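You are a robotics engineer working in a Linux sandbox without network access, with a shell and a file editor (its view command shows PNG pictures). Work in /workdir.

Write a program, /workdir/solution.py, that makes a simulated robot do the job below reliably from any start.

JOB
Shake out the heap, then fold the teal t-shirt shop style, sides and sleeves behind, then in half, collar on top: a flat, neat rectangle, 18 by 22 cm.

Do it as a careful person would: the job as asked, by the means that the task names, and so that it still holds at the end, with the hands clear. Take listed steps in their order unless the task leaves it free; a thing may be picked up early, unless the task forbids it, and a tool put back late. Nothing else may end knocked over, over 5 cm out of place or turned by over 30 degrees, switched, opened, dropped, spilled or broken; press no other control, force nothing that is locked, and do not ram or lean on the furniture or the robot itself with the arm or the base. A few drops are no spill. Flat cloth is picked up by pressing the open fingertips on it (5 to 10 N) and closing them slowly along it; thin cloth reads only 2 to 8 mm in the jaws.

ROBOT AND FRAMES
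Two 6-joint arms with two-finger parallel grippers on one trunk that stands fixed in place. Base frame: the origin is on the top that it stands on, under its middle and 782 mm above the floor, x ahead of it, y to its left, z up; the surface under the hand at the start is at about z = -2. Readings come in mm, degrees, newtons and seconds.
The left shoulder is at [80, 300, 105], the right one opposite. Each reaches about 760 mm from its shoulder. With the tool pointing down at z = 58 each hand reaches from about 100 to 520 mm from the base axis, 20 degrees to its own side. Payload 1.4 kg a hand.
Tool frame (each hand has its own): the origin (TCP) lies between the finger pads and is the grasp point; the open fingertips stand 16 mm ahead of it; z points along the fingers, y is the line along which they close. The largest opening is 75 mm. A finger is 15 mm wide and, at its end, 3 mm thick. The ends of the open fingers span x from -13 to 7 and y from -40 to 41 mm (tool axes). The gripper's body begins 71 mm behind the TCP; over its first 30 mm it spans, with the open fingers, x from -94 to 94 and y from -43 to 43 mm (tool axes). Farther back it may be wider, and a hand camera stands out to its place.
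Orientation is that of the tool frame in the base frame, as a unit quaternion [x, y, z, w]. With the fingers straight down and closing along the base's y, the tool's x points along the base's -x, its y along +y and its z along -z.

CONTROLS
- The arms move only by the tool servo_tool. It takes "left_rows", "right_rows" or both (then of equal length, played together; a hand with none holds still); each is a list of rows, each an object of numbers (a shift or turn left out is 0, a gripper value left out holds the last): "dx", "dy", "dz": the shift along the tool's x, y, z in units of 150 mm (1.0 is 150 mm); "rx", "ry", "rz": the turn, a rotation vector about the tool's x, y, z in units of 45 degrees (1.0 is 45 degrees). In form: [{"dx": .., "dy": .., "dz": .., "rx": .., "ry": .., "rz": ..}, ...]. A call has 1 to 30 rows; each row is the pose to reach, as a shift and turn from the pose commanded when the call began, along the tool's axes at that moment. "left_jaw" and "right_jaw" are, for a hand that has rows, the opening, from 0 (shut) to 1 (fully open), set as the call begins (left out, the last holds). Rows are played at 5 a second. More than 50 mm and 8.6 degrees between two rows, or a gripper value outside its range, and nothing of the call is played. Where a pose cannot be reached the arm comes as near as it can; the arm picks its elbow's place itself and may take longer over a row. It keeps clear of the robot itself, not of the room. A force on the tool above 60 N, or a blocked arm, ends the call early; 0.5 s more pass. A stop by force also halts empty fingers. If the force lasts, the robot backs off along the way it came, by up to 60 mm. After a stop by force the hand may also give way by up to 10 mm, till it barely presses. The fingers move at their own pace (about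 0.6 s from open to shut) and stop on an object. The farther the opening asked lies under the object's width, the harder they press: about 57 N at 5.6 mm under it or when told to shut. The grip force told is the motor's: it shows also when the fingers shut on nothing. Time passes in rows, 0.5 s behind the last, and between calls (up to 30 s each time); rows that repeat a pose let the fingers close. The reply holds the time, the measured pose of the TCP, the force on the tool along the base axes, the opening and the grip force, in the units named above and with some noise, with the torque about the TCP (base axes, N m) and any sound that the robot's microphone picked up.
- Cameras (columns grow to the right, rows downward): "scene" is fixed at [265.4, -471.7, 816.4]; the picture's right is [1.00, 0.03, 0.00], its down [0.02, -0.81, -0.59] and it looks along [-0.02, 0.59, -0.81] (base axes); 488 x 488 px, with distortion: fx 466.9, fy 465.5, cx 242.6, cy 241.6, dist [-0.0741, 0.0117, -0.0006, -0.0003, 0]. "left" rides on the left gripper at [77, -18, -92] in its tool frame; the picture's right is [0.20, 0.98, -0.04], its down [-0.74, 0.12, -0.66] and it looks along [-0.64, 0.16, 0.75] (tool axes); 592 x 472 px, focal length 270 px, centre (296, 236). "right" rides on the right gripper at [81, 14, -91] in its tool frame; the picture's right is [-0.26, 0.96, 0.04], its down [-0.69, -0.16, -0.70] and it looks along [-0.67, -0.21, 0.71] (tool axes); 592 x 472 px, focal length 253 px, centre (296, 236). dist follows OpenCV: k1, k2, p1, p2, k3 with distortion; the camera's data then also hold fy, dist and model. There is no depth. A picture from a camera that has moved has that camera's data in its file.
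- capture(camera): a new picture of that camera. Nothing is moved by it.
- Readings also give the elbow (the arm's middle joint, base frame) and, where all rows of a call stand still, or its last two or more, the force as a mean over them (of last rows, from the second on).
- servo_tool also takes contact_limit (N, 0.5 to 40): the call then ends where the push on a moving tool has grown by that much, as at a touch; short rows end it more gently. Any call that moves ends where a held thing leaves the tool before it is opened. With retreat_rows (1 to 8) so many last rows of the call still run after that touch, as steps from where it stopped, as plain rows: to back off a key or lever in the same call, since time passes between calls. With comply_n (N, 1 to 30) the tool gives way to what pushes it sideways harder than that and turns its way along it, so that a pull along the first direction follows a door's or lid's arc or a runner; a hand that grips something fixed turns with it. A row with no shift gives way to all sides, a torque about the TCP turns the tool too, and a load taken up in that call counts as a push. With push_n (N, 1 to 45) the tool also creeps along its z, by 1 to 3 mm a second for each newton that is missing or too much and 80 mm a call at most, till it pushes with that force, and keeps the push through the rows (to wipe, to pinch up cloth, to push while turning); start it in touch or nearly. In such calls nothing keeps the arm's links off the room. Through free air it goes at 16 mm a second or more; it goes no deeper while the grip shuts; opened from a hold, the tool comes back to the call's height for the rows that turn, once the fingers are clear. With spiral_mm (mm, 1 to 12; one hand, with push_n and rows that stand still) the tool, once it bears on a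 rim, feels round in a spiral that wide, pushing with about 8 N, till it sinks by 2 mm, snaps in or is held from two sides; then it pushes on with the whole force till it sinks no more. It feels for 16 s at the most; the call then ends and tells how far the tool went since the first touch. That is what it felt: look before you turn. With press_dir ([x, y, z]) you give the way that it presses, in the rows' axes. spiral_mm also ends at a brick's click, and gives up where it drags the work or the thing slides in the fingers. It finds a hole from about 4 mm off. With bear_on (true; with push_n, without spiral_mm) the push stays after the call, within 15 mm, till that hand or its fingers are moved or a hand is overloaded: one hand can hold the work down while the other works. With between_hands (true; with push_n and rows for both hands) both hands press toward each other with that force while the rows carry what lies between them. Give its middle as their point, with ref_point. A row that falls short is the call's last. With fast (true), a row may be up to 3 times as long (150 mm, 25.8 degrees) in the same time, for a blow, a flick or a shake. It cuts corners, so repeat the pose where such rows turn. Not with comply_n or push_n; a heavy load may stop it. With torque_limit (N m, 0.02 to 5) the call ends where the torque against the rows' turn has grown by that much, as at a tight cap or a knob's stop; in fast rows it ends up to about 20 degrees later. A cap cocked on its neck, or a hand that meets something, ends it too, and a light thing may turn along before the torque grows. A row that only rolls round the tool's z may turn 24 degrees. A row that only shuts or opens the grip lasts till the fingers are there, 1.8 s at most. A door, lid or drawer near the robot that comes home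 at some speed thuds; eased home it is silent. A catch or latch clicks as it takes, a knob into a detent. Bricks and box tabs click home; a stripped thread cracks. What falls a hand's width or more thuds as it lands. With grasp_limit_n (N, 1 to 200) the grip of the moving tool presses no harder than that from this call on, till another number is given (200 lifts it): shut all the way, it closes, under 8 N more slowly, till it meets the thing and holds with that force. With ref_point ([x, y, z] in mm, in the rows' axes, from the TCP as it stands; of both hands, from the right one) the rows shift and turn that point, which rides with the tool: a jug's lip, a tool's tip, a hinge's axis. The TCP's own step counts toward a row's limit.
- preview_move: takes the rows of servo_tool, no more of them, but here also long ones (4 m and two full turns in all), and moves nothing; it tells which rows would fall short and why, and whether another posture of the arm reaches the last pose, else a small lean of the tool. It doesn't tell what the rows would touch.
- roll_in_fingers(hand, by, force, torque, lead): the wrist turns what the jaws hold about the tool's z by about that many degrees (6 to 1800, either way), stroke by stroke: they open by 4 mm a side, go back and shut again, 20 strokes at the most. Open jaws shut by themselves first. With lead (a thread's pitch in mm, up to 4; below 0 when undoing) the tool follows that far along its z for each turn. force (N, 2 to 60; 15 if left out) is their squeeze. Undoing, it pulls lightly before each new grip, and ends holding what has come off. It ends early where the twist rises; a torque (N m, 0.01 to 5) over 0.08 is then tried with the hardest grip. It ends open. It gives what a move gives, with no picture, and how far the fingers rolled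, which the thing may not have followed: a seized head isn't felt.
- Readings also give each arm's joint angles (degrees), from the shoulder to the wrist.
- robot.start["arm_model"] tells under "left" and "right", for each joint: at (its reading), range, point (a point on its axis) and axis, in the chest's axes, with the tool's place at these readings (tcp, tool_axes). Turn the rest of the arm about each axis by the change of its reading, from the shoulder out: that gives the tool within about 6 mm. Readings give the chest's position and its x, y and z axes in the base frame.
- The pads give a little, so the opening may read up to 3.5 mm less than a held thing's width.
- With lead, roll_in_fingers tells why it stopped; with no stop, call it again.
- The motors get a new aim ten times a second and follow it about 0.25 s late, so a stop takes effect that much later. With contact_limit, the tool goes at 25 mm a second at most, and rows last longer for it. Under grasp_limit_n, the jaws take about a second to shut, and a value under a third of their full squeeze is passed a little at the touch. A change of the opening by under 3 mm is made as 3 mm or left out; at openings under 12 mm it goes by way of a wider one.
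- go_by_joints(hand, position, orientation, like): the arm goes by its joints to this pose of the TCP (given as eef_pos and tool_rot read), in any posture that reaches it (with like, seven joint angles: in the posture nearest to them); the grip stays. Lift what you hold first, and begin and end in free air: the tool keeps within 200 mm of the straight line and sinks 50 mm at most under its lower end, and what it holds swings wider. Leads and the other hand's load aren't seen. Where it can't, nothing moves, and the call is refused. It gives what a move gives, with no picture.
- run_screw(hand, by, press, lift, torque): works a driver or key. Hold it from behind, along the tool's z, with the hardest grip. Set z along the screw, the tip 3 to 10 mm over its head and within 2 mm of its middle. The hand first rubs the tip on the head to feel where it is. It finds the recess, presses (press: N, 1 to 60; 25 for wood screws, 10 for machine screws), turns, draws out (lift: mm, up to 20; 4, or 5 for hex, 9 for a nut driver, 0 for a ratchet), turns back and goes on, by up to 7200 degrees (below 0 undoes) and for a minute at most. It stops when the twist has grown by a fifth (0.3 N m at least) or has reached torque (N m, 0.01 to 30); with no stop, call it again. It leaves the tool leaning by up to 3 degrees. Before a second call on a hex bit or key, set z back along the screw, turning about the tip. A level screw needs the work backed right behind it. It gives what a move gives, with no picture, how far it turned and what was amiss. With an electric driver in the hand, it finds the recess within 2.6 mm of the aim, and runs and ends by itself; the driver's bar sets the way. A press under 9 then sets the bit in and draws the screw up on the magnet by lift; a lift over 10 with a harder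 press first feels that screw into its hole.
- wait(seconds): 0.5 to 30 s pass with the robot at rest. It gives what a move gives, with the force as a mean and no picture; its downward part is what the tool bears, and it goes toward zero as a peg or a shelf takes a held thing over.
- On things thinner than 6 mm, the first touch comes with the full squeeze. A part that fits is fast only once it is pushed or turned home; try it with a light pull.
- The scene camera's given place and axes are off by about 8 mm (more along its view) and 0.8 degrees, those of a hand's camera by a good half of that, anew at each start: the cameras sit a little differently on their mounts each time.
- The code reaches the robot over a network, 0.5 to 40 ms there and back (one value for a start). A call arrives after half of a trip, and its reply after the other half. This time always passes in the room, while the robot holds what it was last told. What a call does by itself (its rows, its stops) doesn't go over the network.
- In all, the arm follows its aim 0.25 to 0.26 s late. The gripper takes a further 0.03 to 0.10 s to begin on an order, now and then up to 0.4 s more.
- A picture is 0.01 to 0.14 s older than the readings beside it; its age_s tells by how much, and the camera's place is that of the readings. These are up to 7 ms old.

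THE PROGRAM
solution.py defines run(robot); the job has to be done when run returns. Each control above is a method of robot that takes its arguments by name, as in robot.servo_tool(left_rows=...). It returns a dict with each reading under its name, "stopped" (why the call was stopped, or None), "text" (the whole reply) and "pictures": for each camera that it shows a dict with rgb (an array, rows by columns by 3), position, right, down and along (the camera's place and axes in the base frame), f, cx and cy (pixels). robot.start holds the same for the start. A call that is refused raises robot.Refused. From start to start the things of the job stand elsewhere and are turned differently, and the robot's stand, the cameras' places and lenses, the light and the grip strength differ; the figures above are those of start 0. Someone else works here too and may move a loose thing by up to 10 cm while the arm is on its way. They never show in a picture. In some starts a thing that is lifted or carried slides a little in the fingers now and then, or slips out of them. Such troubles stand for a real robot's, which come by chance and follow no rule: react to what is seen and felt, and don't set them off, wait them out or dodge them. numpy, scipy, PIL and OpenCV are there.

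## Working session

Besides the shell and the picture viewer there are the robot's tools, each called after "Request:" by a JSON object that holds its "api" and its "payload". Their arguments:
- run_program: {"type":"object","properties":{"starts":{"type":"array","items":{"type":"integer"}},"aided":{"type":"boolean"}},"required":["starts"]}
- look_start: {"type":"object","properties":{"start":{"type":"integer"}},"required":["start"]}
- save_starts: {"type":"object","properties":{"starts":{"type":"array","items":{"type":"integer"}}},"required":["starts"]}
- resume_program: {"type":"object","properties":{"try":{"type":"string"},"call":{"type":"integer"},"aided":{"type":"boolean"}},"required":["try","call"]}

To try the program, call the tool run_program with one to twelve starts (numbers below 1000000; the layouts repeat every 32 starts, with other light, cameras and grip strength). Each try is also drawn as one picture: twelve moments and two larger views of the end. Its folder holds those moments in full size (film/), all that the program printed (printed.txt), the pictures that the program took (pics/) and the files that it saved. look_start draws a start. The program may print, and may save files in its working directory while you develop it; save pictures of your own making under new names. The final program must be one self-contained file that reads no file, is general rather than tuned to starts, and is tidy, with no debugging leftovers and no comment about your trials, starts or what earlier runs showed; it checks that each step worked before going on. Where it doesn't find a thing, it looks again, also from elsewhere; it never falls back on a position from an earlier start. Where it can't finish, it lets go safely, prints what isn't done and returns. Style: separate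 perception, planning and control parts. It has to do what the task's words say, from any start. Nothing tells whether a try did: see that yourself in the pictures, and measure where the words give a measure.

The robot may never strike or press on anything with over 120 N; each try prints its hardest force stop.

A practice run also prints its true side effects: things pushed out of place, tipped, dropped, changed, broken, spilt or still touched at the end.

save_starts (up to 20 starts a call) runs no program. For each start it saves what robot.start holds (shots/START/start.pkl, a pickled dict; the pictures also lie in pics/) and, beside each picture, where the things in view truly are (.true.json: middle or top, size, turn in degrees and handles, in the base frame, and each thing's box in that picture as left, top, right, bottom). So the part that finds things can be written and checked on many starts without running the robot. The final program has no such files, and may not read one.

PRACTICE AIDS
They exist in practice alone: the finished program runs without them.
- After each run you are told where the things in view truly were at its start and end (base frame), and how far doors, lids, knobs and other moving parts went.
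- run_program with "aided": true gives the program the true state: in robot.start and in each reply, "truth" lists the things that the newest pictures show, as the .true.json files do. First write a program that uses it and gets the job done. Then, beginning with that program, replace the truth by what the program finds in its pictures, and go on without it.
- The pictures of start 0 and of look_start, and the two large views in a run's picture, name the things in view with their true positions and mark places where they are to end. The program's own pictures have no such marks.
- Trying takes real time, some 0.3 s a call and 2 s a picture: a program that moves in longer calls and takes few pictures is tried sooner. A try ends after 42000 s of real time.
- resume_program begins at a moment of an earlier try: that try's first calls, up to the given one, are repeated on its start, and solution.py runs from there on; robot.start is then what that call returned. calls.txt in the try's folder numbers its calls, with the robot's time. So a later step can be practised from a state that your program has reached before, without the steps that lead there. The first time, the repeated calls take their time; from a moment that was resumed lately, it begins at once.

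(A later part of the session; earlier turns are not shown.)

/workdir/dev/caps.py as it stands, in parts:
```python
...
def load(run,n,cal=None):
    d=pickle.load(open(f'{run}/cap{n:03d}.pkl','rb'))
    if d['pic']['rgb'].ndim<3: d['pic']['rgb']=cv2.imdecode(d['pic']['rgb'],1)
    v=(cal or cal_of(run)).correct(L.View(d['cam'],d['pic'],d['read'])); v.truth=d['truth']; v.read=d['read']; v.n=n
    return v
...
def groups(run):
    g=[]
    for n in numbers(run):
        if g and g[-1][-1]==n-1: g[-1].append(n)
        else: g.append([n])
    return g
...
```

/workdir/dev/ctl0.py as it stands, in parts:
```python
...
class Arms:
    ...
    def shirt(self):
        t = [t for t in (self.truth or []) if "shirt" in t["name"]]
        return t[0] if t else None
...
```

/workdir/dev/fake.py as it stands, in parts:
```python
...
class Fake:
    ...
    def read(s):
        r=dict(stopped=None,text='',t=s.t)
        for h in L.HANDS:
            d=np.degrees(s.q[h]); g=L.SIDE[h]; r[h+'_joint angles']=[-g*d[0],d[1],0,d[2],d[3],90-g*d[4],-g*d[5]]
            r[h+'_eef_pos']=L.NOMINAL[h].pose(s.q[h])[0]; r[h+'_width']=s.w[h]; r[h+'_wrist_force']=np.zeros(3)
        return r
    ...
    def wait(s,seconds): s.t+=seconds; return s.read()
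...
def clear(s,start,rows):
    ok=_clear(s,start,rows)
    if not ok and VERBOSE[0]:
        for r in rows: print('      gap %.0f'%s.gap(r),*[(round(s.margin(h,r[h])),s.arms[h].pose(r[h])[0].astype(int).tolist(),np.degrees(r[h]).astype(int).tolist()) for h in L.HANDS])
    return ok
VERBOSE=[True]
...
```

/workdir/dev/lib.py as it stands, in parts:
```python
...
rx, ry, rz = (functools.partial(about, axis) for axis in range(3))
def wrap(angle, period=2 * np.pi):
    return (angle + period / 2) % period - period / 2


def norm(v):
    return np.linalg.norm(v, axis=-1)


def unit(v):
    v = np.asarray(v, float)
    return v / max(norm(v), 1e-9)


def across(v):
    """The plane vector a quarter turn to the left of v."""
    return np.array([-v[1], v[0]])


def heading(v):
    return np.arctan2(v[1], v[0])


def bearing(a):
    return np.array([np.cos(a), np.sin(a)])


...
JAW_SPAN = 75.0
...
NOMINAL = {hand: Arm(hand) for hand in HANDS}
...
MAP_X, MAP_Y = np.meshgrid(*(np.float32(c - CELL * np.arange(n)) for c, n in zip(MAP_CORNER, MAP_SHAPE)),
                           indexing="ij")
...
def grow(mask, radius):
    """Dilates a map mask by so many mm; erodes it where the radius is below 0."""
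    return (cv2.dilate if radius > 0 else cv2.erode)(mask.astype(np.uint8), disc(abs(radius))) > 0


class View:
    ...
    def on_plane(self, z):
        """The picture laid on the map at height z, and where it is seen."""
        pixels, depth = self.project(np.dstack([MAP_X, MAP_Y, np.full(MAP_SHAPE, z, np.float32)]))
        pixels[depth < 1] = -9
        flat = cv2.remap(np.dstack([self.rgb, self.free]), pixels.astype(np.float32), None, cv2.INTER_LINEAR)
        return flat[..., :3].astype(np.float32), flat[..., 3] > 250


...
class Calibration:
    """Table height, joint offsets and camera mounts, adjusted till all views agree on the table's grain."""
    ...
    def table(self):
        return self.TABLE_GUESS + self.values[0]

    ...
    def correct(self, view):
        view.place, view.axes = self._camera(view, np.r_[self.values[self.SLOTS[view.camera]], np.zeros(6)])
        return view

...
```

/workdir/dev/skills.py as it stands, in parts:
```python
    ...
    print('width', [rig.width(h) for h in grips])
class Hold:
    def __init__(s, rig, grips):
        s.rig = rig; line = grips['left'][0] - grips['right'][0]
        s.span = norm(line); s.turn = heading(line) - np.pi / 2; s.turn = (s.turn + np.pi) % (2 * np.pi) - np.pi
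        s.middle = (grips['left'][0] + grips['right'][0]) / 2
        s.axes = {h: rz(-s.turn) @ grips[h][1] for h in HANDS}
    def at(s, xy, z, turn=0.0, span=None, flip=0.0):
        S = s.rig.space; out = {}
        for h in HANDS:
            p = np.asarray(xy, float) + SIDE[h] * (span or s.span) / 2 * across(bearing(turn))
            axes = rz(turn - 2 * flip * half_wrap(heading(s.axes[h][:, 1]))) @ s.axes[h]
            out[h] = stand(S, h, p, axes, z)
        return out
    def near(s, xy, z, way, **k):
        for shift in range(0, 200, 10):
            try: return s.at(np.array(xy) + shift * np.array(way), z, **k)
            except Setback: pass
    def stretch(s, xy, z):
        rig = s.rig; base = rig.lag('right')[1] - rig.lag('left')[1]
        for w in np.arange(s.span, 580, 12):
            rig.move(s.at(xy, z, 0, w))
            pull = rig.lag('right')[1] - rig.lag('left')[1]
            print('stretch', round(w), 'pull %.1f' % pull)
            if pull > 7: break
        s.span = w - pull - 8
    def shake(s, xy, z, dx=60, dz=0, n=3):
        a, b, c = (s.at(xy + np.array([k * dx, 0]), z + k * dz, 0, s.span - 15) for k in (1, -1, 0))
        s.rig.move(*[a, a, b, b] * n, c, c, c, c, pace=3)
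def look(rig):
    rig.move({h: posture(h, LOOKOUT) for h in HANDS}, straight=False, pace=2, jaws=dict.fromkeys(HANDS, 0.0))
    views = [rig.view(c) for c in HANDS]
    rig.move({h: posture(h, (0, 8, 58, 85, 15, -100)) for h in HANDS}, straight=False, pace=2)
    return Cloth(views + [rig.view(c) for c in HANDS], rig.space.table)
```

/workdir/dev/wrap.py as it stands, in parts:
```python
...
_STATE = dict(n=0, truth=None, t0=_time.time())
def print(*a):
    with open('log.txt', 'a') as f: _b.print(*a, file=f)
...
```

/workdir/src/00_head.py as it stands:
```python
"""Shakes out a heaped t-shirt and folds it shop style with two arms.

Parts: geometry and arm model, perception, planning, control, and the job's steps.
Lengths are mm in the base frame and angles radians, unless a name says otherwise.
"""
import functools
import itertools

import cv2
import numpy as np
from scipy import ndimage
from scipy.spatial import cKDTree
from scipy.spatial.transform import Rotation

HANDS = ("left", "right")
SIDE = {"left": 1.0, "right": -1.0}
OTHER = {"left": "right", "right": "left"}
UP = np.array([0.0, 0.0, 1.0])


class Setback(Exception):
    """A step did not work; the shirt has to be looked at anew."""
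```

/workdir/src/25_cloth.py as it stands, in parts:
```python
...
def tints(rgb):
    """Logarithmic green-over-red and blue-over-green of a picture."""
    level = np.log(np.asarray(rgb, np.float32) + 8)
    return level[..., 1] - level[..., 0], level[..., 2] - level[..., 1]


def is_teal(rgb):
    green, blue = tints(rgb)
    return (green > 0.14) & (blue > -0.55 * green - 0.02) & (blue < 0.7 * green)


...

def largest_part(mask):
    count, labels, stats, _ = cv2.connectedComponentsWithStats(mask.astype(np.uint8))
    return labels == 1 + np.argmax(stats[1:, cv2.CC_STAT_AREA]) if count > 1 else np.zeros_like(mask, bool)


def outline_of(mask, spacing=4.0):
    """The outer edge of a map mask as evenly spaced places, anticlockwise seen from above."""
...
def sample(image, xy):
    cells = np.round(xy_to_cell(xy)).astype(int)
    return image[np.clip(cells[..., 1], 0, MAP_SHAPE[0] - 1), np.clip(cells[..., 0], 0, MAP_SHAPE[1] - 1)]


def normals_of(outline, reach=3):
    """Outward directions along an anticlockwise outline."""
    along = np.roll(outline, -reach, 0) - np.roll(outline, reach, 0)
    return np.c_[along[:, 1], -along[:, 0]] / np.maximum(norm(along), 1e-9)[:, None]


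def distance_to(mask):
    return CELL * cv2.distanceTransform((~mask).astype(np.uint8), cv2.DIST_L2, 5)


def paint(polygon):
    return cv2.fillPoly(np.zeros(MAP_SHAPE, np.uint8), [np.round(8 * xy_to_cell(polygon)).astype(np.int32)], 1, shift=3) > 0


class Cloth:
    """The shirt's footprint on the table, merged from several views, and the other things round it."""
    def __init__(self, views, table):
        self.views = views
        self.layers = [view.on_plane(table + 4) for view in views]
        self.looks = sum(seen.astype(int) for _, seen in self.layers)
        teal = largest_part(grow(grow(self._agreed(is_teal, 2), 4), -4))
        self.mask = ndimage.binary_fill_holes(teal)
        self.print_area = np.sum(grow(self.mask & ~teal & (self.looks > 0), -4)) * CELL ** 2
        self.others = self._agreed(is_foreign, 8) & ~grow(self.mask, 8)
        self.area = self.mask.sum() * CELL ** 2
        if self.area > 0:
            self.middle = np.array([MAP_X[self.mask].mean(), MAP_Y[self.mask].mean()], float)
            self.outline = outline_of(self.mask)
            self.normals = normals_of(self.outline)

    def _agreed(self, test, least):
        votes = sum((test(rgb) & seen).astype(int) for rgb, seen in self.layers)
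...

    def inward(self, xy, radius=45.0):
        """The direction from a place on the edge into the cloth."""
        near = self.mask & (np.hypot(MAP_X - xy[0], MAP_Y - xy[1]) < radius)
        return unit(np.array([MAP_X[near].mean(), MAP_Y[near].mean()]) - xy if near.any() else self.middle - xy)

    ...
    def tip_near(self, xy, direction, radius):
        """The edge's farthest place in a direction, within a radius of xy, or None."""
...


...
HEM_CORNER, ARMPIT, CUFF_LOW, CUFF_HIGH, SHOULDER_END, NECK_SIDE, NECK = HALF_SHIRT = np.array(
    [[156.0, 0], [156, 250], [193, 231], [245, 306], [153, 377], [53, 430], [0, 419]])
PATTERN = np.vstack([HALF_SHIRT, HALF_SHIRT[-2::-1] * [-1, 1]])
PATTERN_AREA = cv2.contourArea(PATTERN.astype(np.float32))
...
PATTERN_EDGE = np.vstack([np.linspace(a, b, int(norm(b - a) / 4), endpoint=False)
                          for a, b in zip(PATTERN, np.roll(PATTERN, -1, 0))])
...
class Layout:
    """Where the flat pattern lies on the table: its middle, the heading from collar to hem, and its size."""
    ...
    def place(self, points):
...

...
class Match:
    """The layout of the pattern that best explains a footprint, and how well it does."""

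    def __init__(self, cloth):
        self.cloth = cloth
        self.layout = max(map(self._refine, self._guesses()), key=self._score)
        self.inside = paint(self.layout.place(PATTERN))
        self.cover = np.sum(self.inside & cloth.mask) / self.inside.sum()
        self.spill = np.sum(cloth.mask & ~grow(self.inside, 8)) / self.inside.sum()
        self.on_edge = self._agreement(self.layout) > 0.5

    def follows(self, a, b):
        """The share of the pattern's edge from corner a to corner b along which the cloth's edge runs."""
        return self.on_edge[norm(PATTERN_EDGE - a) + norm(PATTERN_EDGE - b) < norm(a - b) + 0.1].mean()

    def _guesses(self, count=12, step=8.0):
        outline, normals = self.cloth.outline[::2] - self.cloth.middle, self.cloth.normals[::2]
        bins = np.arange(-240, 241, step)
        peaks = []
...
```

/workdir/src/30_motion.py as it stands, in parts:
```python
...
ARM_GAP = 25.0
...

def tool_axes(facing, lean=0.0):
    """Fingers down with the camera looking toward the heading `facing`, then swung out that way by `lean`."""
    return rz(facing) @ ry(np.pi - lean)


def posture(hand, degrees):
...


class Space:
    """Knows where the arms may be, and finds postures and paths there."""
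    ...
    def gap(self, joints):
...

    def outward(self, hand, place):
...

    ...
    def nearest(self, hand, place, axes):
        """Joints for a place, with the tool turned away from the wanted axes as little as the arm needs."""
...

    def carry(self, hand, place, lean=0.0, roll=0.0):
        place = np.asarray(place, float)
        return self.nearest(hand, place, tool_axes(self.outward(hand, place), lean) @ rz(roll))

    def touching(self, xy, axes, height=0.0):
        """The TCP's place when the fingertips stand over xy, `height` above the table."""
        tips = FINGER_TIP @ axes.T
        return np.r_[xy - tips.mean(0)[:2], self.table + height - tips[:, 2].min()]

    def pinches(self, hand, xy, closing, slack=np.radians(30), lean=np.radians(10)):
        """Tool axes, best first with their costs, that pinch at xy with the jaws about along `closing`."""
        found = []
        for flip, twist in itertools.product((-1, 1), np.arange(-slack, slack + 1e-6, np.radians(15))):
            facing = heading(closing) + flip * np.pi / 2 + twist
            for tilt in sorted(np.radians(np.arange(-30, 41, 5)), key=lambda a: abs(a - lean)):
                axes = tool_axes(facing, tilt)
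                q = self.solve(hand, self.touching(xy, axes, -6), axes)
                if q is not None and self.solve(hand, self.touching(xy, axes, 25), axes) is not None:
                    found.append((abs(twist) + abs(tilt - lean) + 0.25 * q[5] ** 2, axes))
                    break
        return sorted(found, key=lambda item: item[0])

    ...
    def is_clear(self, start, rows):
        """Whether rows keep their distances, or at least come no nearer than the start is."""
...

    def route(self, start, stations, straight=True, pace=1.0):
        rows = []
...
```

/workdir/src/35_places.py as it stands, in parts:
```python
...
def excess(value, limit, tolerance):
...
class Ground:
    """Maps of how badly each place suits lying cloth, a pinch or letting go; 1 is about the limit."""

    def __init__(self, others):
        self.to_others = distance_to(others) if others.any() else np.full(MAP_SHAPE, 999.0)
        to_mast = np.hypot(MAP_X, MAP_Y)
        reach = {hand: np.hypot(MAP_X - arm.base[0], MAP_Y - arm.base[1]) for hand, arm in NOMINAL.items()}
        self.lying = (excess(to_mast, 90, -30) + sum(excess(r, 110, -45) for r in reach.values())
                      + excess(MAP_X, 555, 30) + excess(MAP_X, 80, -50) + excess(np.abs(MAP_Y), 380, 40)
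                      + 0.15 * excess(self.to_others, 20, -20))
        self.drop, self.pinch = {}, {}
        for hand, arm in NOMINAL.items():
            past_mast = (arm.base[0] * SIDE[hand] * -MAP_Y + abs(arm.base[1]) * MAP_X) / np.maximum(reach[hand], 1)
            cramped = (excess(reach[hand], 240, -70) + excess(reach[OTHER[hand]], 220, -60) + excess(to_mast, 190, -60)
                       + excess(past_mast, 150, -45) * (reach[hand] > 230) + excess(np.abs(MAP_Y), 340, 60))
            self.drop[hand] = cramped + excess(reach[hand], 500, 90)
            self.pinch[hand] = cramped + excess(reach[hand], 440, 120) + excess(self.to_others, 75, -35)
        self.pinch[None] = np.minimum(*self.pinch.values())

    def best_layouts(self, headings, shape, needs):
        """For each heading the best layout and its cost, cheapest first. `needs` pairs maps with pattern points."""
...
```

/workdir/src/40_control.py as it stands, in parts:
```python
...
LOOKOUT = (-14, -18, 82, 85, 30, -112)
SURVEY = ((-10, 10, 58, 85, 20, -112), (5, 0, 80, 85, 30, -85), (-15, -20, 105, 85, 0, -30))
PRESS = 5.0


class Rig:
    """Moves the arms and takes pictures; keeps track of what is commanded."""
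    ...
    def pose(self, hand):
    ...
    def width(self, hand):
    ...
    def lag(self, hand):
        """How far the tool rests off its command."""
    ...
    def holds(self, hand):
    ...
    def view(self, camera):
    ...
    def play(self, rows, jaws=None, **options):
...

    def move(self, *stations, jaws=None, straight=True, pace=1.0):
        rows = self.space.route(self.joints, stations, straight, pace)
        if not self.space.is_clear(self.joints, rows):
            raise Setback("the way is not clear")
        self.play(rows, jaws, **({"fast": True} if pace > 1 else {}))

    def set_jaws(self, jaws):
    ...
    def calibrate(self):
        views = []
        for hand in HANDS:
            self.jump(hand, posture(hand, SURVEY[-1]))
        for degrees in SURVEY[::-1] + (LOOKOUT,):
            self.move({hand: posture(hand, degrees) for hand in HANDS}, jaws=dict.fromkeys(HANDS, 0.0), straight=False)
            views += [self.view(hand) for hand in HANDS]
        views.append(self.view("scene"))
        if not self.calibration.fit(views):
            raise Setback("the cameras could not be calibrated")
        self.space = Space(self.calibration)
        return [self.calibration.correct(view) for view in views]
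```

View /workdir/view/m.jpg

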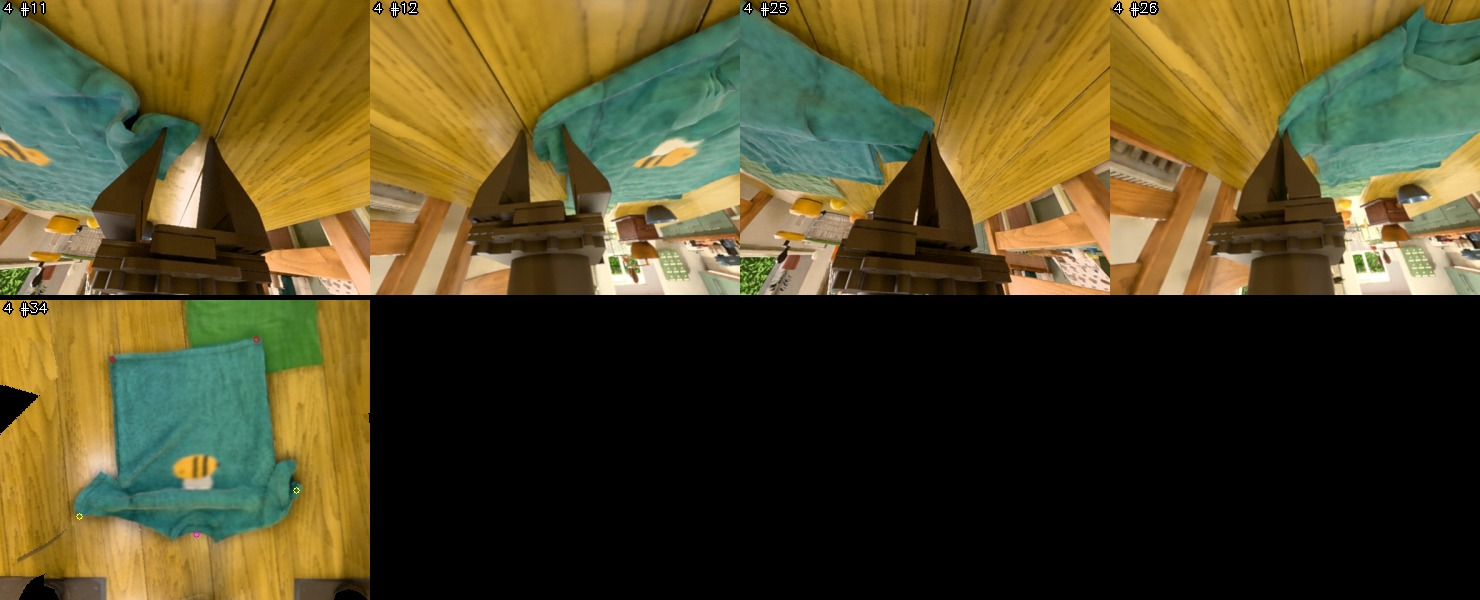

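```bash
cd /workdir && python3 - <<'E'
s=open('src/30_motion.py').read()
i=s.index('    def carry('); j=s.index('    def touching(')
s=s[:i]+s[j:]
s=s.replace('''    def pinches(self''','''    def over(self, hand, xy, axes, height):
        """Joints that put the fingertips over xy, with the tool as near to the wanted axes as may be."""
        for _ in range(2):
            q = self.nearest(hand, self.touching(np.asarray(xy, float), axes, height), axes)
            axes = self.arms[hand].pose(q)[1]
        return q

    def stations(self, grips, height):
        return {hand: self.over(hand, *grip, height) for hand, grip in grips.items()}

    def pinches(self''')
s=s.replace('''"""Tool axes, best first with their costs, that pinch at xy with the jaws about along `closing`."""''','''"""Grips at xy with the jaws about along `closing`, best first, with their costs."""''')
s=s.replace("0.25 * q[5] ** 2, axes))","0.25 * q[5] ** 2, Grip(xy, axes)))")
s=s.replace('''

def tool_axes''','''Grip = collections.namedtuple("Grip", "xy axes")


def tool_axes''',1)
open('src/30_motion.py','w').write(s)
s=open('src/00_head.py').read().replace('import functools','import collections\nimport functools'); open('src/00_head.py','w').write(s)

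s=open('src/25_cloth.py').read()
s=s.replace('''def largest_part''','''def is_robot(rgb):
    green, blue = tints(rgb)
    return (np.abs(green) < 0.13) & (np.abs(blue) < 0.15) & (rgb.mean(-1) < 105)


def largest_part''')
s=s.replace('''        self.layers = [view.on_plane(table + 4) for view in views]
''','''        self.layers = [(rgb, seen & ~is_robot(rgb)) for rgb, seen in (view.on_plane(table + 4) for view in views)]
''')
s=s.replace('''        self.area = self.mask''','''        self.standing = self.others & self._agreed(lambda rgb: tints(rgb)[1] > 0.1, 6)
        self.area = self.mask''')
s=s.replace('''    def inward(self''','''    def fully_seen(self):
        return self.area > 0 and np.mean(sample(self.looks, self.outline + 12 * self.normals) < 2) < 0.03

    def ends(self):
        """The two places on the edge that lie farthest apart."""
        apart = norm(self.outline[:, None] - self.outline)
        return self.outline[list(np.unravel_index(apart.argmax(), apart.shape))]

    def inward(self''')
open('src/25_cloth.py','w').write(s)

s=open('src/35_places.py').read()
i=s.index('    def __init__(self, others)'); j=s.index('        self.pinch[None]')
s=s[:i]+'''    def __init__(self, cloth):
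        self.to_others = np.minimum(distance_to(cloth.others), 999)
        to_mast = np.hypot(MAP_X, MAP_Y)
        reach = {hand: np.hypot(MAP_X - arm.base[0], MAP_Y - arm.base[1]) for hand, arm in NOMINAL.items()}
        self.lying = (excess(to_mast, 90, -30) + sum(excess(r, 110, -45) for r in reach.values())
                      + excess(MAP_X, 555, 35) + excess(MAP_X, 80, -50) + excess(np.abs(MAP_Y), 380, 40)
                      + 0.15 * excess(self.to_others, 20, -20) + excess(distance_to(cloth.standing), 45, -25))
        self.drop, self.pinch = {}, {}
        for hand, arm in NOMINAL.items():
            past_mast = (arm.base[0] * SIDE[hand] * -MAP_Y + abs(arm.base[1]) * MAP_X) / np.maximum(reach[hand], 1)
            cramped = (excess(reach[hand], 215, -70) + excess(reach[OTHER[hand]], 220, -60) + excess(to_mast, 190, -60)
                       + excess(past_mast, 150, -45) * (reach[hand] > 230) + excess(np.abs(MAP_Y), 340, 60))
            self.drop[hand] = cramped + excess(reach[hand], 520, 100)
            self.pinch[hand] = cramped + excess(reach[hand], 450, 120) + excess(self.to_others, 85, -45)
'''+s[j:]
s+='''class Hold:
    """Both hands carry the shirt. The hold's frame has x forward and the left hand on its y axis."""

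    def __init__(self, space, grips):
        self.space = space
        line = grips["left"].xy - grips["right"].xy
        self.middle, self.span = grips["right"].xy + line / 2, norm(line)
        self.turn = wrap(heading(line) - np.pi / 2)
        self.axes = {hand: rz(-self.turn) @ grips[hand].axes for hand in HANDS}

    def at(self, middle, height, turn=0.0, slack=0.0, flip=0.0):
        """Joints of both arms. With `flip` 1 the jaws' line is mirrored, as when the shirt is turned over."""
        sideways = across(bearing(turn)) * (self.span - slack) / 2
        return {hand: self.space.over(hand, middle + SIDE[hand] * sideways,
                                      rz(turn - 2 * flip * wrap(heading(axes[:, 1]), np.pi)) @ axes, height)
                for hand, axes in self.axes.items()}


class Lay:
    """The path that lays a hanging shirt down: it ends with the hold's middle at `end`, going along `way`."""

    # Rows of a swing, as (ahead of its turning point, above the height at which the shirt just touches).
    SWING = np.array([(230, 75), (115, 75), (0, 65), (0, 45), (15, -35), (55, -150), (110, -235)])

    def __init__(self, layout, held, shape):
        ends = {hand: layout.place(point) for hand, point in held.items()}
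        self.layout, self.end = layout, (ends["left"] + ends["right"]) / 2
        self.turn = wrap(heading(ends["left"] - ends["right"]) - np.pi / 2)
        ahead = (layout.place(shape) - self.end) @ bearing(self.turn)
        self.sense = -np.sign(ahead.mean())
        self.way, self.depth = self.sense * bearing(self.turn), np.abs(ahead).max()

    def legs(self, hold, flips):
        """The station to start from, those of the swing (none where there is room to drag), and the slow ones."""
        def station(back, height, share=0.5):
            joints = hold.at(self.end - back * self.way, height, self.turn, flip=share * flips)
            if hold.space.gap(joints) < ARM_GAP:
                raise Setback("the arms would meet")
            return joints

        landing = [station(75, 50, 1), station(0, 10, 1)]
        for back in np.arange(self.depth + 20, self.depth - 150, -15):
            try:
                if back >= self.depth - 10:
                    return (station(back, self.depth + 45), [],
                            [station(back - 10, self.depth - 10), station(back / 2, self.depth / 2 - 15)] + landing)
                swing = [station(back - ahead, self.depth + above * min(1, self.depth / 425))
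                         for ahead, above in self.SWING]
                return swing[0], swing[1:], landing
            except Setback:
                continue
        raise Setback("there is no room to lay the shirt down")


'''
open('src/35_places.py','w').write(s)

s=open('src/40_control.py').read()
s=s.replace('''PRESS = 5.0
''','''VIEWPOINTS = (LOOKOUT, (0, 8, 58, 85, 15, -100), (18, -12, 78, 85, 0, -70), (-25, -10, 75, 85, 10, -112))
PARK = (25, -25, 90, 85, 30, -100)
''')
s=s.replace('''    def move(self, *stations, jaws=None, straight=True, pace=1.0):
        rows = self.space.route(self.joints, stations, straight, pace)
        if not self.space.is_clear(self.joints, rows):
            raise Setback("the way is not clear")
        self.play(rows, jaws, **({"fast": True} if pace > 1 else {}))
''','''    def follow(self, rows, jaws=None, fast=False):
        if not self.space.is_clear(self.joints, rows):
            raise Setback("the way is not clear")
        self.play(rows, jaws, **({"fast": True} if fast else {}))

    def move(self, *stations, jaws=None, straight=True, pace=1.0):
        self.follow(self.space.route(self.joints, stations, straight, pace), jaws, pace > 1)

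    def travel(self, goal, jaws=None):
        """Takes empty hands through free air, one after the other or by way of the side where they would meet."""
        each = [{hand: q} for hand, q in goal.items()]
        parked = {hand: posture(hand, PARK) for hand in HANDS if not self.holds(hand)}
        for stations, straight in itertools.product(([goal], each, each[::-1], [parked, goal], [parked] + each,
                                                     [parked] + each[::-1]), (False, True)):
            rows = self.space.route(self.joints, stations, straight, 2)
            if self.space.is_clear(self.joints, rows):
                return self.play(rows, jaws, fast=True)
        raise Setback("the way is not clear")

    def pause(self, seconds):
        self.reading = self.robot.wait(seconds=seconds)
''')
s=s.replace("        return [self.calibration.correct(view) for view in views]\n",'''
    def look(self):
        """Looks at the table with both hands' cameras, from further places while the shirt's edge is partly hidden."""
        views = []
        for degrees in VIEWPOINTS:
            self.travel({hand: posture(hand, degrees) for hand in HANDS}, dict.fromkeys(HANDS, 0.0))
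            views += [self.view(hand) for hand in HANDS]
            cloth = Cloth(views, self.space.table)
            if len(views) > 2 and cloth.fully_seen():
                break
        if cloth.area < 0.08 * PATTERN_AREA:
            raise Setback("the shirt is not in sight")
        return cloth
''')
open('src/40_control.py','w').write(s)
E
cat > src/38_choice.py <<'E'
# ======================================================================================================
# Planning: where to take the shirt in order to spread it
# ======================================================================================================

OTHER_SIDE = np.array([-1.0, 1.0])
SHAKE_SPOT = np.array([310.0, 20.0])
MOST_TURN = np.radians(112)
CUFF = (CUFF_LOW + CUFF_HIGH) / 2
COLLAR_GRIP = np.array([68.0, 412.0])
Spread = collections.namedtuple("Spread", "name grips lay flips")


def jaw_clear(ground, grip, opening=50):
    fingers = grip.xy + np.outer([-1, 0, 1], grip.axes[:2, 1]) * opening / 2
    return sample(ground.to_others, fingers).min() > 16


def grip_choices(space, ground, targets, slack):
    """Grips for all hands in `targets` (hand: place and closing line) that leave the arms apart, best first."""
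    options = [[option for option in space.pinches(hand, xy, closing, slack) if jaw_clear(ground, option[1])]
               for hand, (xy, closing) in targets.items()]
    for choice in sorted(itertools.product(*options), key=lambda choice: sum(cost for cost, _ in choice))[:60]:
        grips = {hand: grip for hand, (_, grip) in zip(targets, choice)}
        if len(grips) == 1 or space.gap(space.stations(grips, 0)) > ARM_GAP + 3:
            yield grips


class Planner:
    """Chooses the next way to take and lay the shirt, from what is seen of it."""

    def __init__(self, space, cloth):
        self.space, self.cloth = space, cloth
        self.ground, self.match = Ground(cloth), Match(cloth)
        self.is_open = self.match.cover > 0.62 and self.match.on_edge.mean() > 0.35
        self.face_up = cloth.print_area > 400 if self.is_open else None

    def tip_target(self, tip):
        inward = self.cloth.inward(tip)
        return tip + 14 * inward, across(inward)

    def single_grip(self, preference):
        """One hand's grip at the edge, where `preference` (a value for each place of the outline) is highest."""
        costs = {hand: sample(self.ground.pinch[hand], self.cloth.outline) for hand in HANDS}
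        ranked = sorted((20 * costs[hand][k] - preference[k], k, hand) for hand in HANDS for k in range(len(preference)))
        for _, k, hand in ranked[:150]:
            for grips in grip_choices(self.space, self.ground, {hand: self.tip_target(self.cloth.outline[k])}, np.pi / 2):
                return grips
        raise Setback("no place of the shirt can be pinched")

    def spreads(self):
        """All feasible two-handed moves, the most promising first."""
        match, corner = self.match, HEM_CORNER * OTHER_SIDE
        sides = [match.follows(HEM_CORNER * side, ARMPIT * side) for side in (1, OTHER_SIDE)]
        if match.cover > 0.42 and match.spill < 0.06 and match.follows(corner, HEM_CORNER) > 0.55 and max(sides) > 0.35:
            if self.face_up:
                yield from self._by_pattern("final", HEM_CORNER, corner, self._final_layouts)
            yield from self._by_pattern("hem", HEM_CORNER, corner, self._staging_layouts)
        if self.is_open:
            yield from self._by_pattern("sleeves", CUFF_HIGH, CUFF_HIGH * OTHER_SIDE, self._staging_layouts)
            for side in (1, OTHER_SIDE):
                yield from self._by_pattern("side", HEM_CORNER * side, CUFF_HIGH * side, self._staging_layouts)
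        if self.cloth.area > 0.4 * PATTERN_AREA:
            for tips in self._neighbouring_corners():
                yield from self._by_tips("corners", tips, 410)
        yield from self._by_tips("ends", self.cloth.ends(), 270)

    def _neighbouring_corners(self):
        """Pairs of sharp corners with about a hem's length of straight edge between them."""
        pairs, edge = [], cKDTree(self.cloth.outline)
        hull = cv2.convexHull(self.cloth.outline.astype(np.float32))
        corners = [(tip, angle) for tip, angle in self.cloth.corners() if cv2.pointPolygonTest(hull, tuple(tip), True) < 8]
        for (a, angle_a), (b, angle_b) in itertools.combinations(corners, 2):
            if 190 < norm(a - b) < 400:
                bulge = edge.query(np.linspace(a, b, 20))[0].mean()
                pairs.append((angle_a + angle_b + bulge / 12 + abs(norm(a - b) - 300) / 120, (a, b)))
        return [tips for _, tips in sorted(pairs, key=lambda pair: pair[0])[:4]]

    def _final_layouts(self, held):
        ground, needs = self.ground, []
        for hand in HANDS:
            side = np.array([SIDE[hand], 1])
            needs += [(ground.drop[hand], held[hand]), (ground.pinch[hand], CUFF * side),
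                      (ground.pinch[hand], COLLAR_GRIP * side)]
        return ground.best_layouts(np.radians([-10, 0, 10]), PATTERN_EDGE[::8], needs)

    def _staging_layouts(self, held):
        """Layouts, face up, from which each hand gets the hem corner that it needs for turning the shirt over."""
        needs = [(self.ground.drop[hand], held[hand]) for hand in HANDS]
        needs += [(self.ground.pinch[hand], (HEM_CORNER + (-10, 10)) * (-SIDE[hand], 1)) for hand in HANDS]
        return self.ground.best_layouts(np.radians(range(80, 281, 10)), PATTERN_EDGE[::8], needs)

    def _by_pattern(self, name, a, b, layouts):
        layout = self.match.layout
        tips = [self.cloth.tip_near(layout.place(point), unit(layout.place(point) - layout.middle), 100 if point[1] else 50)
                for point in (a, b)]
        if any(tip is None for tip in tips):
            return
        mirrors = [1, OTHER_SIDE] if self.face_up is None else [OTHER_SIDE if self.face_up == (name == "final") else 1]
        options = []
        for hands, mirror in itertools.product((HANDS, HANDS[::-1]), mirrors):
            held = dict(zip(hands, (a * mirror, b * mirror)))
            options += [(cost, dict(zip(hands, tips)), Lay(target, held, PATTERN)) for cost, target in layouts(held)]
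        yield from self._feasible(name, options)

    def _by_tips(self, name, tips, depth):
        half = norm(tips[0] - tips[1]) / 2 + 20
        shape = np.array([(-half, 0), (half, 0), (100, depth), (-100, depth)])
        held = dict(zip(HANDS, shape))
        needs = [(self.ground.pinch[hand], held[hand]) for hand in HANDS]
        needs += [(self.ground.pinch[None], point) for point in shape[2:] if depth < 300]
        layouts = self.ground.best_layouts(np.radians(range(160, 221, 10)), shape, needs)
        yield from self._feasible(name, [(cost, dict(zip(hands, tips)), Lay(target, held, shape))
                                         for hands in (HANDS, HANDS[::-1]) for cost, target in layouts])

    def _feasible(self, name, options):
        def turn(tips):
            return abs(wrap(heading(tips["left"] - tips["right"]) - np.pi / 2))

        options = [(cost + 0.1 * turn(tips) ** 2 + 0.3 * lay.turn ** 2, tips, lay) for cost, tips, lay in options
                   if cost < 3 and turn(tips) < MOST_TURN and abs(lay.turn) < MOST_TURN]
        for _, tips, lay in sorted(options, key=lambda option: option[0])[:8]:
            targets = {hand: self.tip_target(tips[hand]) for hand in HANDS}
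            for grips in itertools.islice(grip_choices(self.space, self.ground, targets, np.pi / 2), 2):
                hold = Hold(self.space, grips)
                flips = float((self.cloth.middle - hold.middle) @ bearing(hold.turn) * lay.sense > 0)
                try:
                    first, swing, rest = lay.legs(hold, flips)
                    start = self.space.stations(grips, 10)
                    rows = self.space.route(start, lifting(hold, lay, flips) + [first] + swing + rest, pace=2)
                except Setback:
                    continue
                if self.space.is_clear(start, rows):
                    yield Spread(name, grips, lay, flips)
                    return


def shake_height(lay):
    return max(lay.depth + 80, 430)


def lifting(hold, lay, flips):
    """Stations from the table up to where the shirt is shaken."""
    return [hold.at(hold.middle + share * (SHAKE_SPOT - hold.middle), height, (1 - share) * hold.turn, 10 * share,
                    share * flips / 2) for share, height in ((0.1, 70), (0.55, 270), (1, shake_height(lay)))]


E
cat > src/45_skills.py <<'E'
class Handler:
    """Handles cloth: pinches, lifts, shakes, lays and lets go."""

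    PRESS_DEPTH, PRESS_FORCE, TAUT_LAG = 4.0, 11.0, 6.0

    def __init__(self, rig):
        self.rig, self.space = rig, rig.space

    def check_held(self, hands):
        if not all(self.rig.holds(hand) for hand in hands):
            raise Setback("the cloth is not in the fingers")

    def check_unmoved(self, cloth, hand, xy):
        """Compares a close view of a grip's surroundings with the footprint that the grip was planned on."""
        rgb, seen = self.rig.view(hand).on_plane(self.space.table + 4)
        near = seen & (np.hypot(MAP_X - xy[0], MAP_Y - xy[1]) < 90)
        wrong = np.where(is_teal(rgb), ~grow(cloth.mask | cloth.others, 35), grow(cloth.mask, -14))
        if np.sum(wrong & near) > 0.12 * near.sum():
            raise Setback("the shirt has been moved")

    def pinch(self, cloth, grips, opening=44, inward=None):
        """Presses the open fingers on the table and shuts them. With `inward`, the finger on that side stays put."""
        rig, grips = self.rig, dict(grips)
        depths = dict.fromkeys(grips, self.PRESS_DEPTH)

        def pressed():
            return {hand: self.space.over(hand, *grip, -depths[hand]) for hand, grip in grips.items()}

        hover = 70 if cloth.area > 0.4 * PATTERN_AREA else 110
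        rig.travel(self.space.stations(grips, hover), dict.fromkeys(grips, opening / JAW_SPAN))
        for hand, grip in grips.items():
            self.check_unmoved(cloth, hand, grip.xy)
        rig.move(self.space.stations(grips, 15), self.space.stations(grips, 2), pressed())
        for _ in range(3):
            missing = {hand: self.PRESS_FORCE - rig.reading[hand + "_wrist_force"][2] for hand in grips}
            if max(missing.values()) < 0:
                break
            depths = {hand: depths[hand] + np.clip((missing[hand] + 3) / 2.5, 0, 5) for hand in grips}
            rig.move(pressed())
        for share in (0.5, 0.0):
            if inward is not None:
                grips = {hand: Grip(xy + axes[:2, 1] * np.clip(2 * axes[:2, 1] @ inward, -1, 1) * opening / 4, axes)
                         for hand, (xy, axes) in grips.items()}
            rig.move(pressed(), jaws=dict.fromkeys(grips, share * opening / JAW_SPAN))
        if max(rig.width(hand) for hand in grips) > 6:
            rig.set_jaws(dict.fromkeys(grips, 0.0))
        rig.move(self.space.stations(grips, 0), self.space.stations(grips, 10))
        self.check_held(grips)
        return grips

    def let_go(self, hands, away=(0, 0), opening=38):
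        rig = self.rig
        rig.set_jaws(dict.fromkeys(hands, opening / JAW_SPAN))
        poses = {hand: rig.pose(hand) for hand in hands}
        rig.move(*({hand: self.space.nearest(hand, place + np.r_[away, rise], axes) for hand, (place, axes) in poses.items()}
                   for rise in (12, 75)))

    def draw_out(self, cloth, grips):
        """Lifts the shirt by one place till it hangs, and lays it across the table. Returns where that place ends."""
        (hand, grip), = self.pinch(cloth, grips).items()
        rig, side = self.rig, SIDE[hand]
        rig.travel({OTHER[hand]: posture(OTHER[hand], PARK)})
        way = [(grip.xy, 60)] + [((280, side * y), z) for y, z in
                                 ((100, 330), (-110, 500), (-160, 410), (20, 190), (200, 50), (240, 25))]
        rig.move(*(self.space.over(hand, xy, tool_axes(self.space.outward(hand, np.array(xy))) if z > 60 or xy is not grip.xy
                                   else grip.axes, z) for xy, z in way and [] ) )
E
python3 - <<'E'
s=open('/workdir/src/45_skills.py').read()
i=s.index("        way = [(grip.xy, 60)]")
s=s[:i]+'''        way = [(np.array([280.0, side * y]), height) for y, height in
               ((100, 330), (-110, 500), (-160, 410), (20, 190), (200, 50), (240, 25))]
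        rig.move({hand: self.space.over(hand, *grip, 60)},
                 *({hand: self.space.over(hand, xy, tool_axes(self.space.outward(hand, xy)), height)} for xy, height in way))
        self.check_held([hand])
        self.let_go([hand], opening=50)
        return way[-1][0]

    def stretch(self, hold, height, flip):
        """Draws the hands apart till the cloth between them is straight."""
        def pull():
            return self.rig.lag("right")[1] - self.rig.lag("left")[1]

        while pull() < self.TAUT_LAG and hold.span < 540:
            hold.span += 15
            self.rig.move(hold.at(SHAKE_SPOT, height, slack=10, flip=flip))
            self.check_held(HANDS)
        hold.span -= 14 + max(pull(), 0)

    def shake(self, hold, height, flip):
        fore, back, rest = (hold.at(SHAKE_SPOT + (ahead, 0), height, slack=15, flip=flip) for ahead in (55, -55, 0))
        self.rig.move(*[fore, fore, back, back] * 3, rest, rest, rest, pace=3)
        self.check_held(HANDS)

    def spread(self, cloth, plan):
        """Takes the shirt with both hands, stretches and shakes it, and lays it down."""
        rig, lay = self.rig, plan.lay
        hold = Hold(self.space, self.pinch(cloth, plan.grips))
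        rig.move(*lifting(hold, lay, plan.flips))
        self.check_held(HANDS)
        self.stretch(hold, shake_height(lay), plan.flips / 2)
        self.shake(hold, shake_height(lay), plan.flips / 2)
        first, swing, rest = lay.legs(hold, plan.flips)
        rig.move(first)
        rig.pause(2.0 if swing else 1.0)
        rows = self.space.route(rig.joints, swing, pace=3)
        rig.follow(rows + self.space.route(rows[-1] if rows else rig.joints, rest), fast=bool(swing))
        self.let_go(HANDS, 12 * lay.way)

    def recover(self):
        """Lowers whatever is held to the table, lets go and lifts both hands clear."""
        rig = self.rig
        holding = [hand for hand in HANDS if rig.holds(hand)]
        for height in (60, 150):
            grips = {hand: Grip(np.clip(rig.place(hand)[:2], (230, -240), (330, 240)), rig.pose(hand)[1])
                     for hand in holding if rig.place(hand)[2] > height + 60}
            with contextlib.suppress(Setback):
                if grips:
                    rig.move(self.space.stations(grips, height))
        rig.set_jaws(dict.fromkeys(HANDS, 0.6))
        for hand in HANDS:
            with contextlib.suppress(Setback):
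                if rig.place(hand)[2] < 150:
                    self.let_go([hand], opening=45)


'''
open('/workdir/src/45_skills.py','w').write(s)
s=open('/workdir/src/00_head.py').read().replace('import functools','import contextlib\nimport functools'); open('/workdir/src/00_head.py','w').write(s)
E
cat > dev/exp5.py <<'E'
def run(robot):
    rig = Rig(robot); rig.calibrate(); H = Handler(rig); drawn = []
    for step in range(8):
        try:
            cloth = rig.look(); P = Planner(rig.space, cloth); M = P.match
            print('LOOK', _STATE['n'], 'area %.2f cover %.2f edge %.2f' % (cloth.area / PATTERN_AREA, M.cover, M.on_edge.mean()), 'up', P.face_up, 'hemward %.0f' % np.degrees(M.layout.hemward))
            if P.face_up is False and M.cover > .85 and abs(wrap(M.layout.hemward)) < .4: return
            ends = cloth.ends(); plan = None
            if len(drawn) != 1 and (norm(ends[0] - ends[1]) > 340 and step or cloth.area > .42 * PATTERN_AREA): plan = next(P.spreads(), None)
            if plan:
                drawn = []
                print('PLAN', plan.name, {h: g.xy for h, g in plan.grips.items()}, 'end', plan.lay.end, 'turn %.0f' % np.degrees(plan.lay.turn), plan.lay.sense, plan.flips)
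                H.spread(cloth, plan)
            else:
                grips = P.single_grip(norm(cloth.outline - (drawn[-1] if drawn else cloth.middle)))
                print('PLAN draw', {h: g.xy for h, g in grips.items()})
                drawn.append(H.draw_out(cloth, grips))
        except Setback as e:
            print('SETBACK', e, _tb.format_exc().split('\n')[3::3]); H.recover()
    rig.look(); print('LOOK', _STATE['n'])
E
cat > dev/t10.py <<'E'
"""Plans on synthetic flat shirts and on recorded states."""
from fake import *
import caps,time,fake; fake.VERBOSE[0]=False
lay=pickle.load(open('/workdir/dev/layouts.pkl','rb'))
def synth(layout,up,s):
    C=L.Cloth.__new__(L.Cloth); C.mask=L.paint(layout.place(L.PATTERN)); C.area=C.mask.sum()*4; C.middle=np.array([L.MAP_X[C.mask].mean(),L.MAP_Y[C.mask].mean()],float)
    C.outline=L.outline_of(C.mask); C.normals=L.normals_of(C.outline); C.print_area=2000*up
    C.others=L.paint(np.array(lay[s]['green napkin']['own_corners'])); C.standing=C.others&False; return C
S=L.Space(L.Calibration())
def chain(C,s,tag):
    o=tag
    for k in range(4):
        t=time.time(); P=L.Planner(S,C); p=next(P.spreads(),None)
        if p is None: o+=' NONE'; break
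        h=L.Hold(S,p.grips); first,swing,_=p.lay.legs(h,p.flips)
        o+=' | %s t%d>%d s%d%s -> %s %d (%.1fs)'%(p.name,np.degrees(h.turn),np.degrees(p.lay.turn),p.lay.sense,'~' if swing else '',p.lay.layout.middle.astype(int),np.degrees(p.lay.layout.hemward),time.time()-t)
        if p.name in('final','corners','ends'): break
        C=synth(p.lay.layout,True,s)
    print(o)
if __name__=='__main__':
  for s in (6,):
    for up in (0,1):
        for th in range(0,360,45): chain(synth(L.Layout((335,40),np.radians(th)),up,s),s,'up%d %3d'%(up,th))
  for s in (0,4,5,19,30):
    run=f'/workdir/runs/009_start{s}'; chain(L.Cloth([caps.load(run,n) for n in caps.groups(run)[-1]],-3),s,'rec %d'%s)
E
./build.sh dev/exp5.py; python3 dev/t10.py
```

```text
up0   0 | sleeves t0>10 s1~ -> [350  20] 190 (0.6s) | final t9>0 s1~ -> [350   0] 0 (0.4s)
up0  45 NONE
up0  90 | side t-15>26 s1~ -> [320 -80] 100 (3.0s) | final t-80>0 s1~ -> [350   0] 0 (0.4s)
up0 135 | side t28>26 s1~ -> [320 -80] 100 (2.8s) | final t-80>0 s1~ -> [350   0] 0 (0.4s)
up0 180 | corners t0>20 s-1 -> [360  40] 200 (1.4s)
up0 225 | side t-28>-46 s1~ -> [320 190] 239 (1.4s) | final t60>0 s1~ -> [350   0] 0 (0.5s)
up0 270 | side t15>-56 s1~ -> [330 180] 230 (1.9s) | final t50>0 s1~ -> [350   0] 0 (0.4s)
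up0 315 | sleeves t-44>10 s1~ -> [350  20] 190 (0.6s) | final t9>0 s1~ -> [350   0] 0 (0.4s)
up1   0 | corners t-31>-20 s-1 -> [350 -70] 160 (1.7s)
up1  45 NONE
up1  90 | side t-15>-26 s-1~ -> [350 -80] 80 (1.5s) | side t-26>-26 s-1~ -> [350 -80] 80 (1.6s) | side t-26>-26 s-1~ -> [350 -80] 80 (1.6s) | side t-26>-26 s-1~ -> [350 -80] 80 (1.6s)
up1 135 | final t-45>0 s1~ -> [350   0] 0 (0.4s)
up1 180 | final t0>0 s1~ -> [350   0] 0 (0.4s)
up1 225 | hem t45>20 s-1 -> [360  50] 200 (1.7s) | final t20>0 s1~ -> [350   0] 0 (0.4s)
up1 270 | side t15>-73 s-1~ -> [360 -30] 180 (1.4s) | final t0>0 s1~ -> [350   0] 0 (0.4s)
up1 315 | side t61>-53 s-1~ -> [370  30] 200 (1.4s) | final t20>0 s1~ -> [350   0] 0 (0.4s)
rec 0 | side t61>-26 s-1~ -> [350 -80] 80 (0.4s) | side t-26>-26 s-1~ -> [350 -80] 80 (1.6s) | side t-26>-26 s-1~ -> [350 -80] 80 (1.6s) | side t-26>-26 s-1~ -> [350 -80] 80 (1.6s)
rec 4 | hem t-57>-20 s-1 -> [340 -70] 160 (1.1s) | final t-20>0 s1~ -> [350   0] 0 (0.4s)
rec 5 | hem t2>20 s-1 -> [360  50] 200 (0.2s) | final t20>0 s1~ -> [350   0] 0 (0.4s)
rec 19 | hem t-43>20 s-1 -> [360  50] 200 (0.2s) | final t20>0 s1~ -> [350   0] 0 (0.4s)
rec 30 | corners t-1>20 s-1 -> [360  20] 200 (0.1s)/workdir/solution.py:428: RuntimeWarning: overflow encountered in multiply
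  return CELL * cv2.distanceTransform((~mask).astype(np.uint8), cv2.DIST_L2, 5)
```

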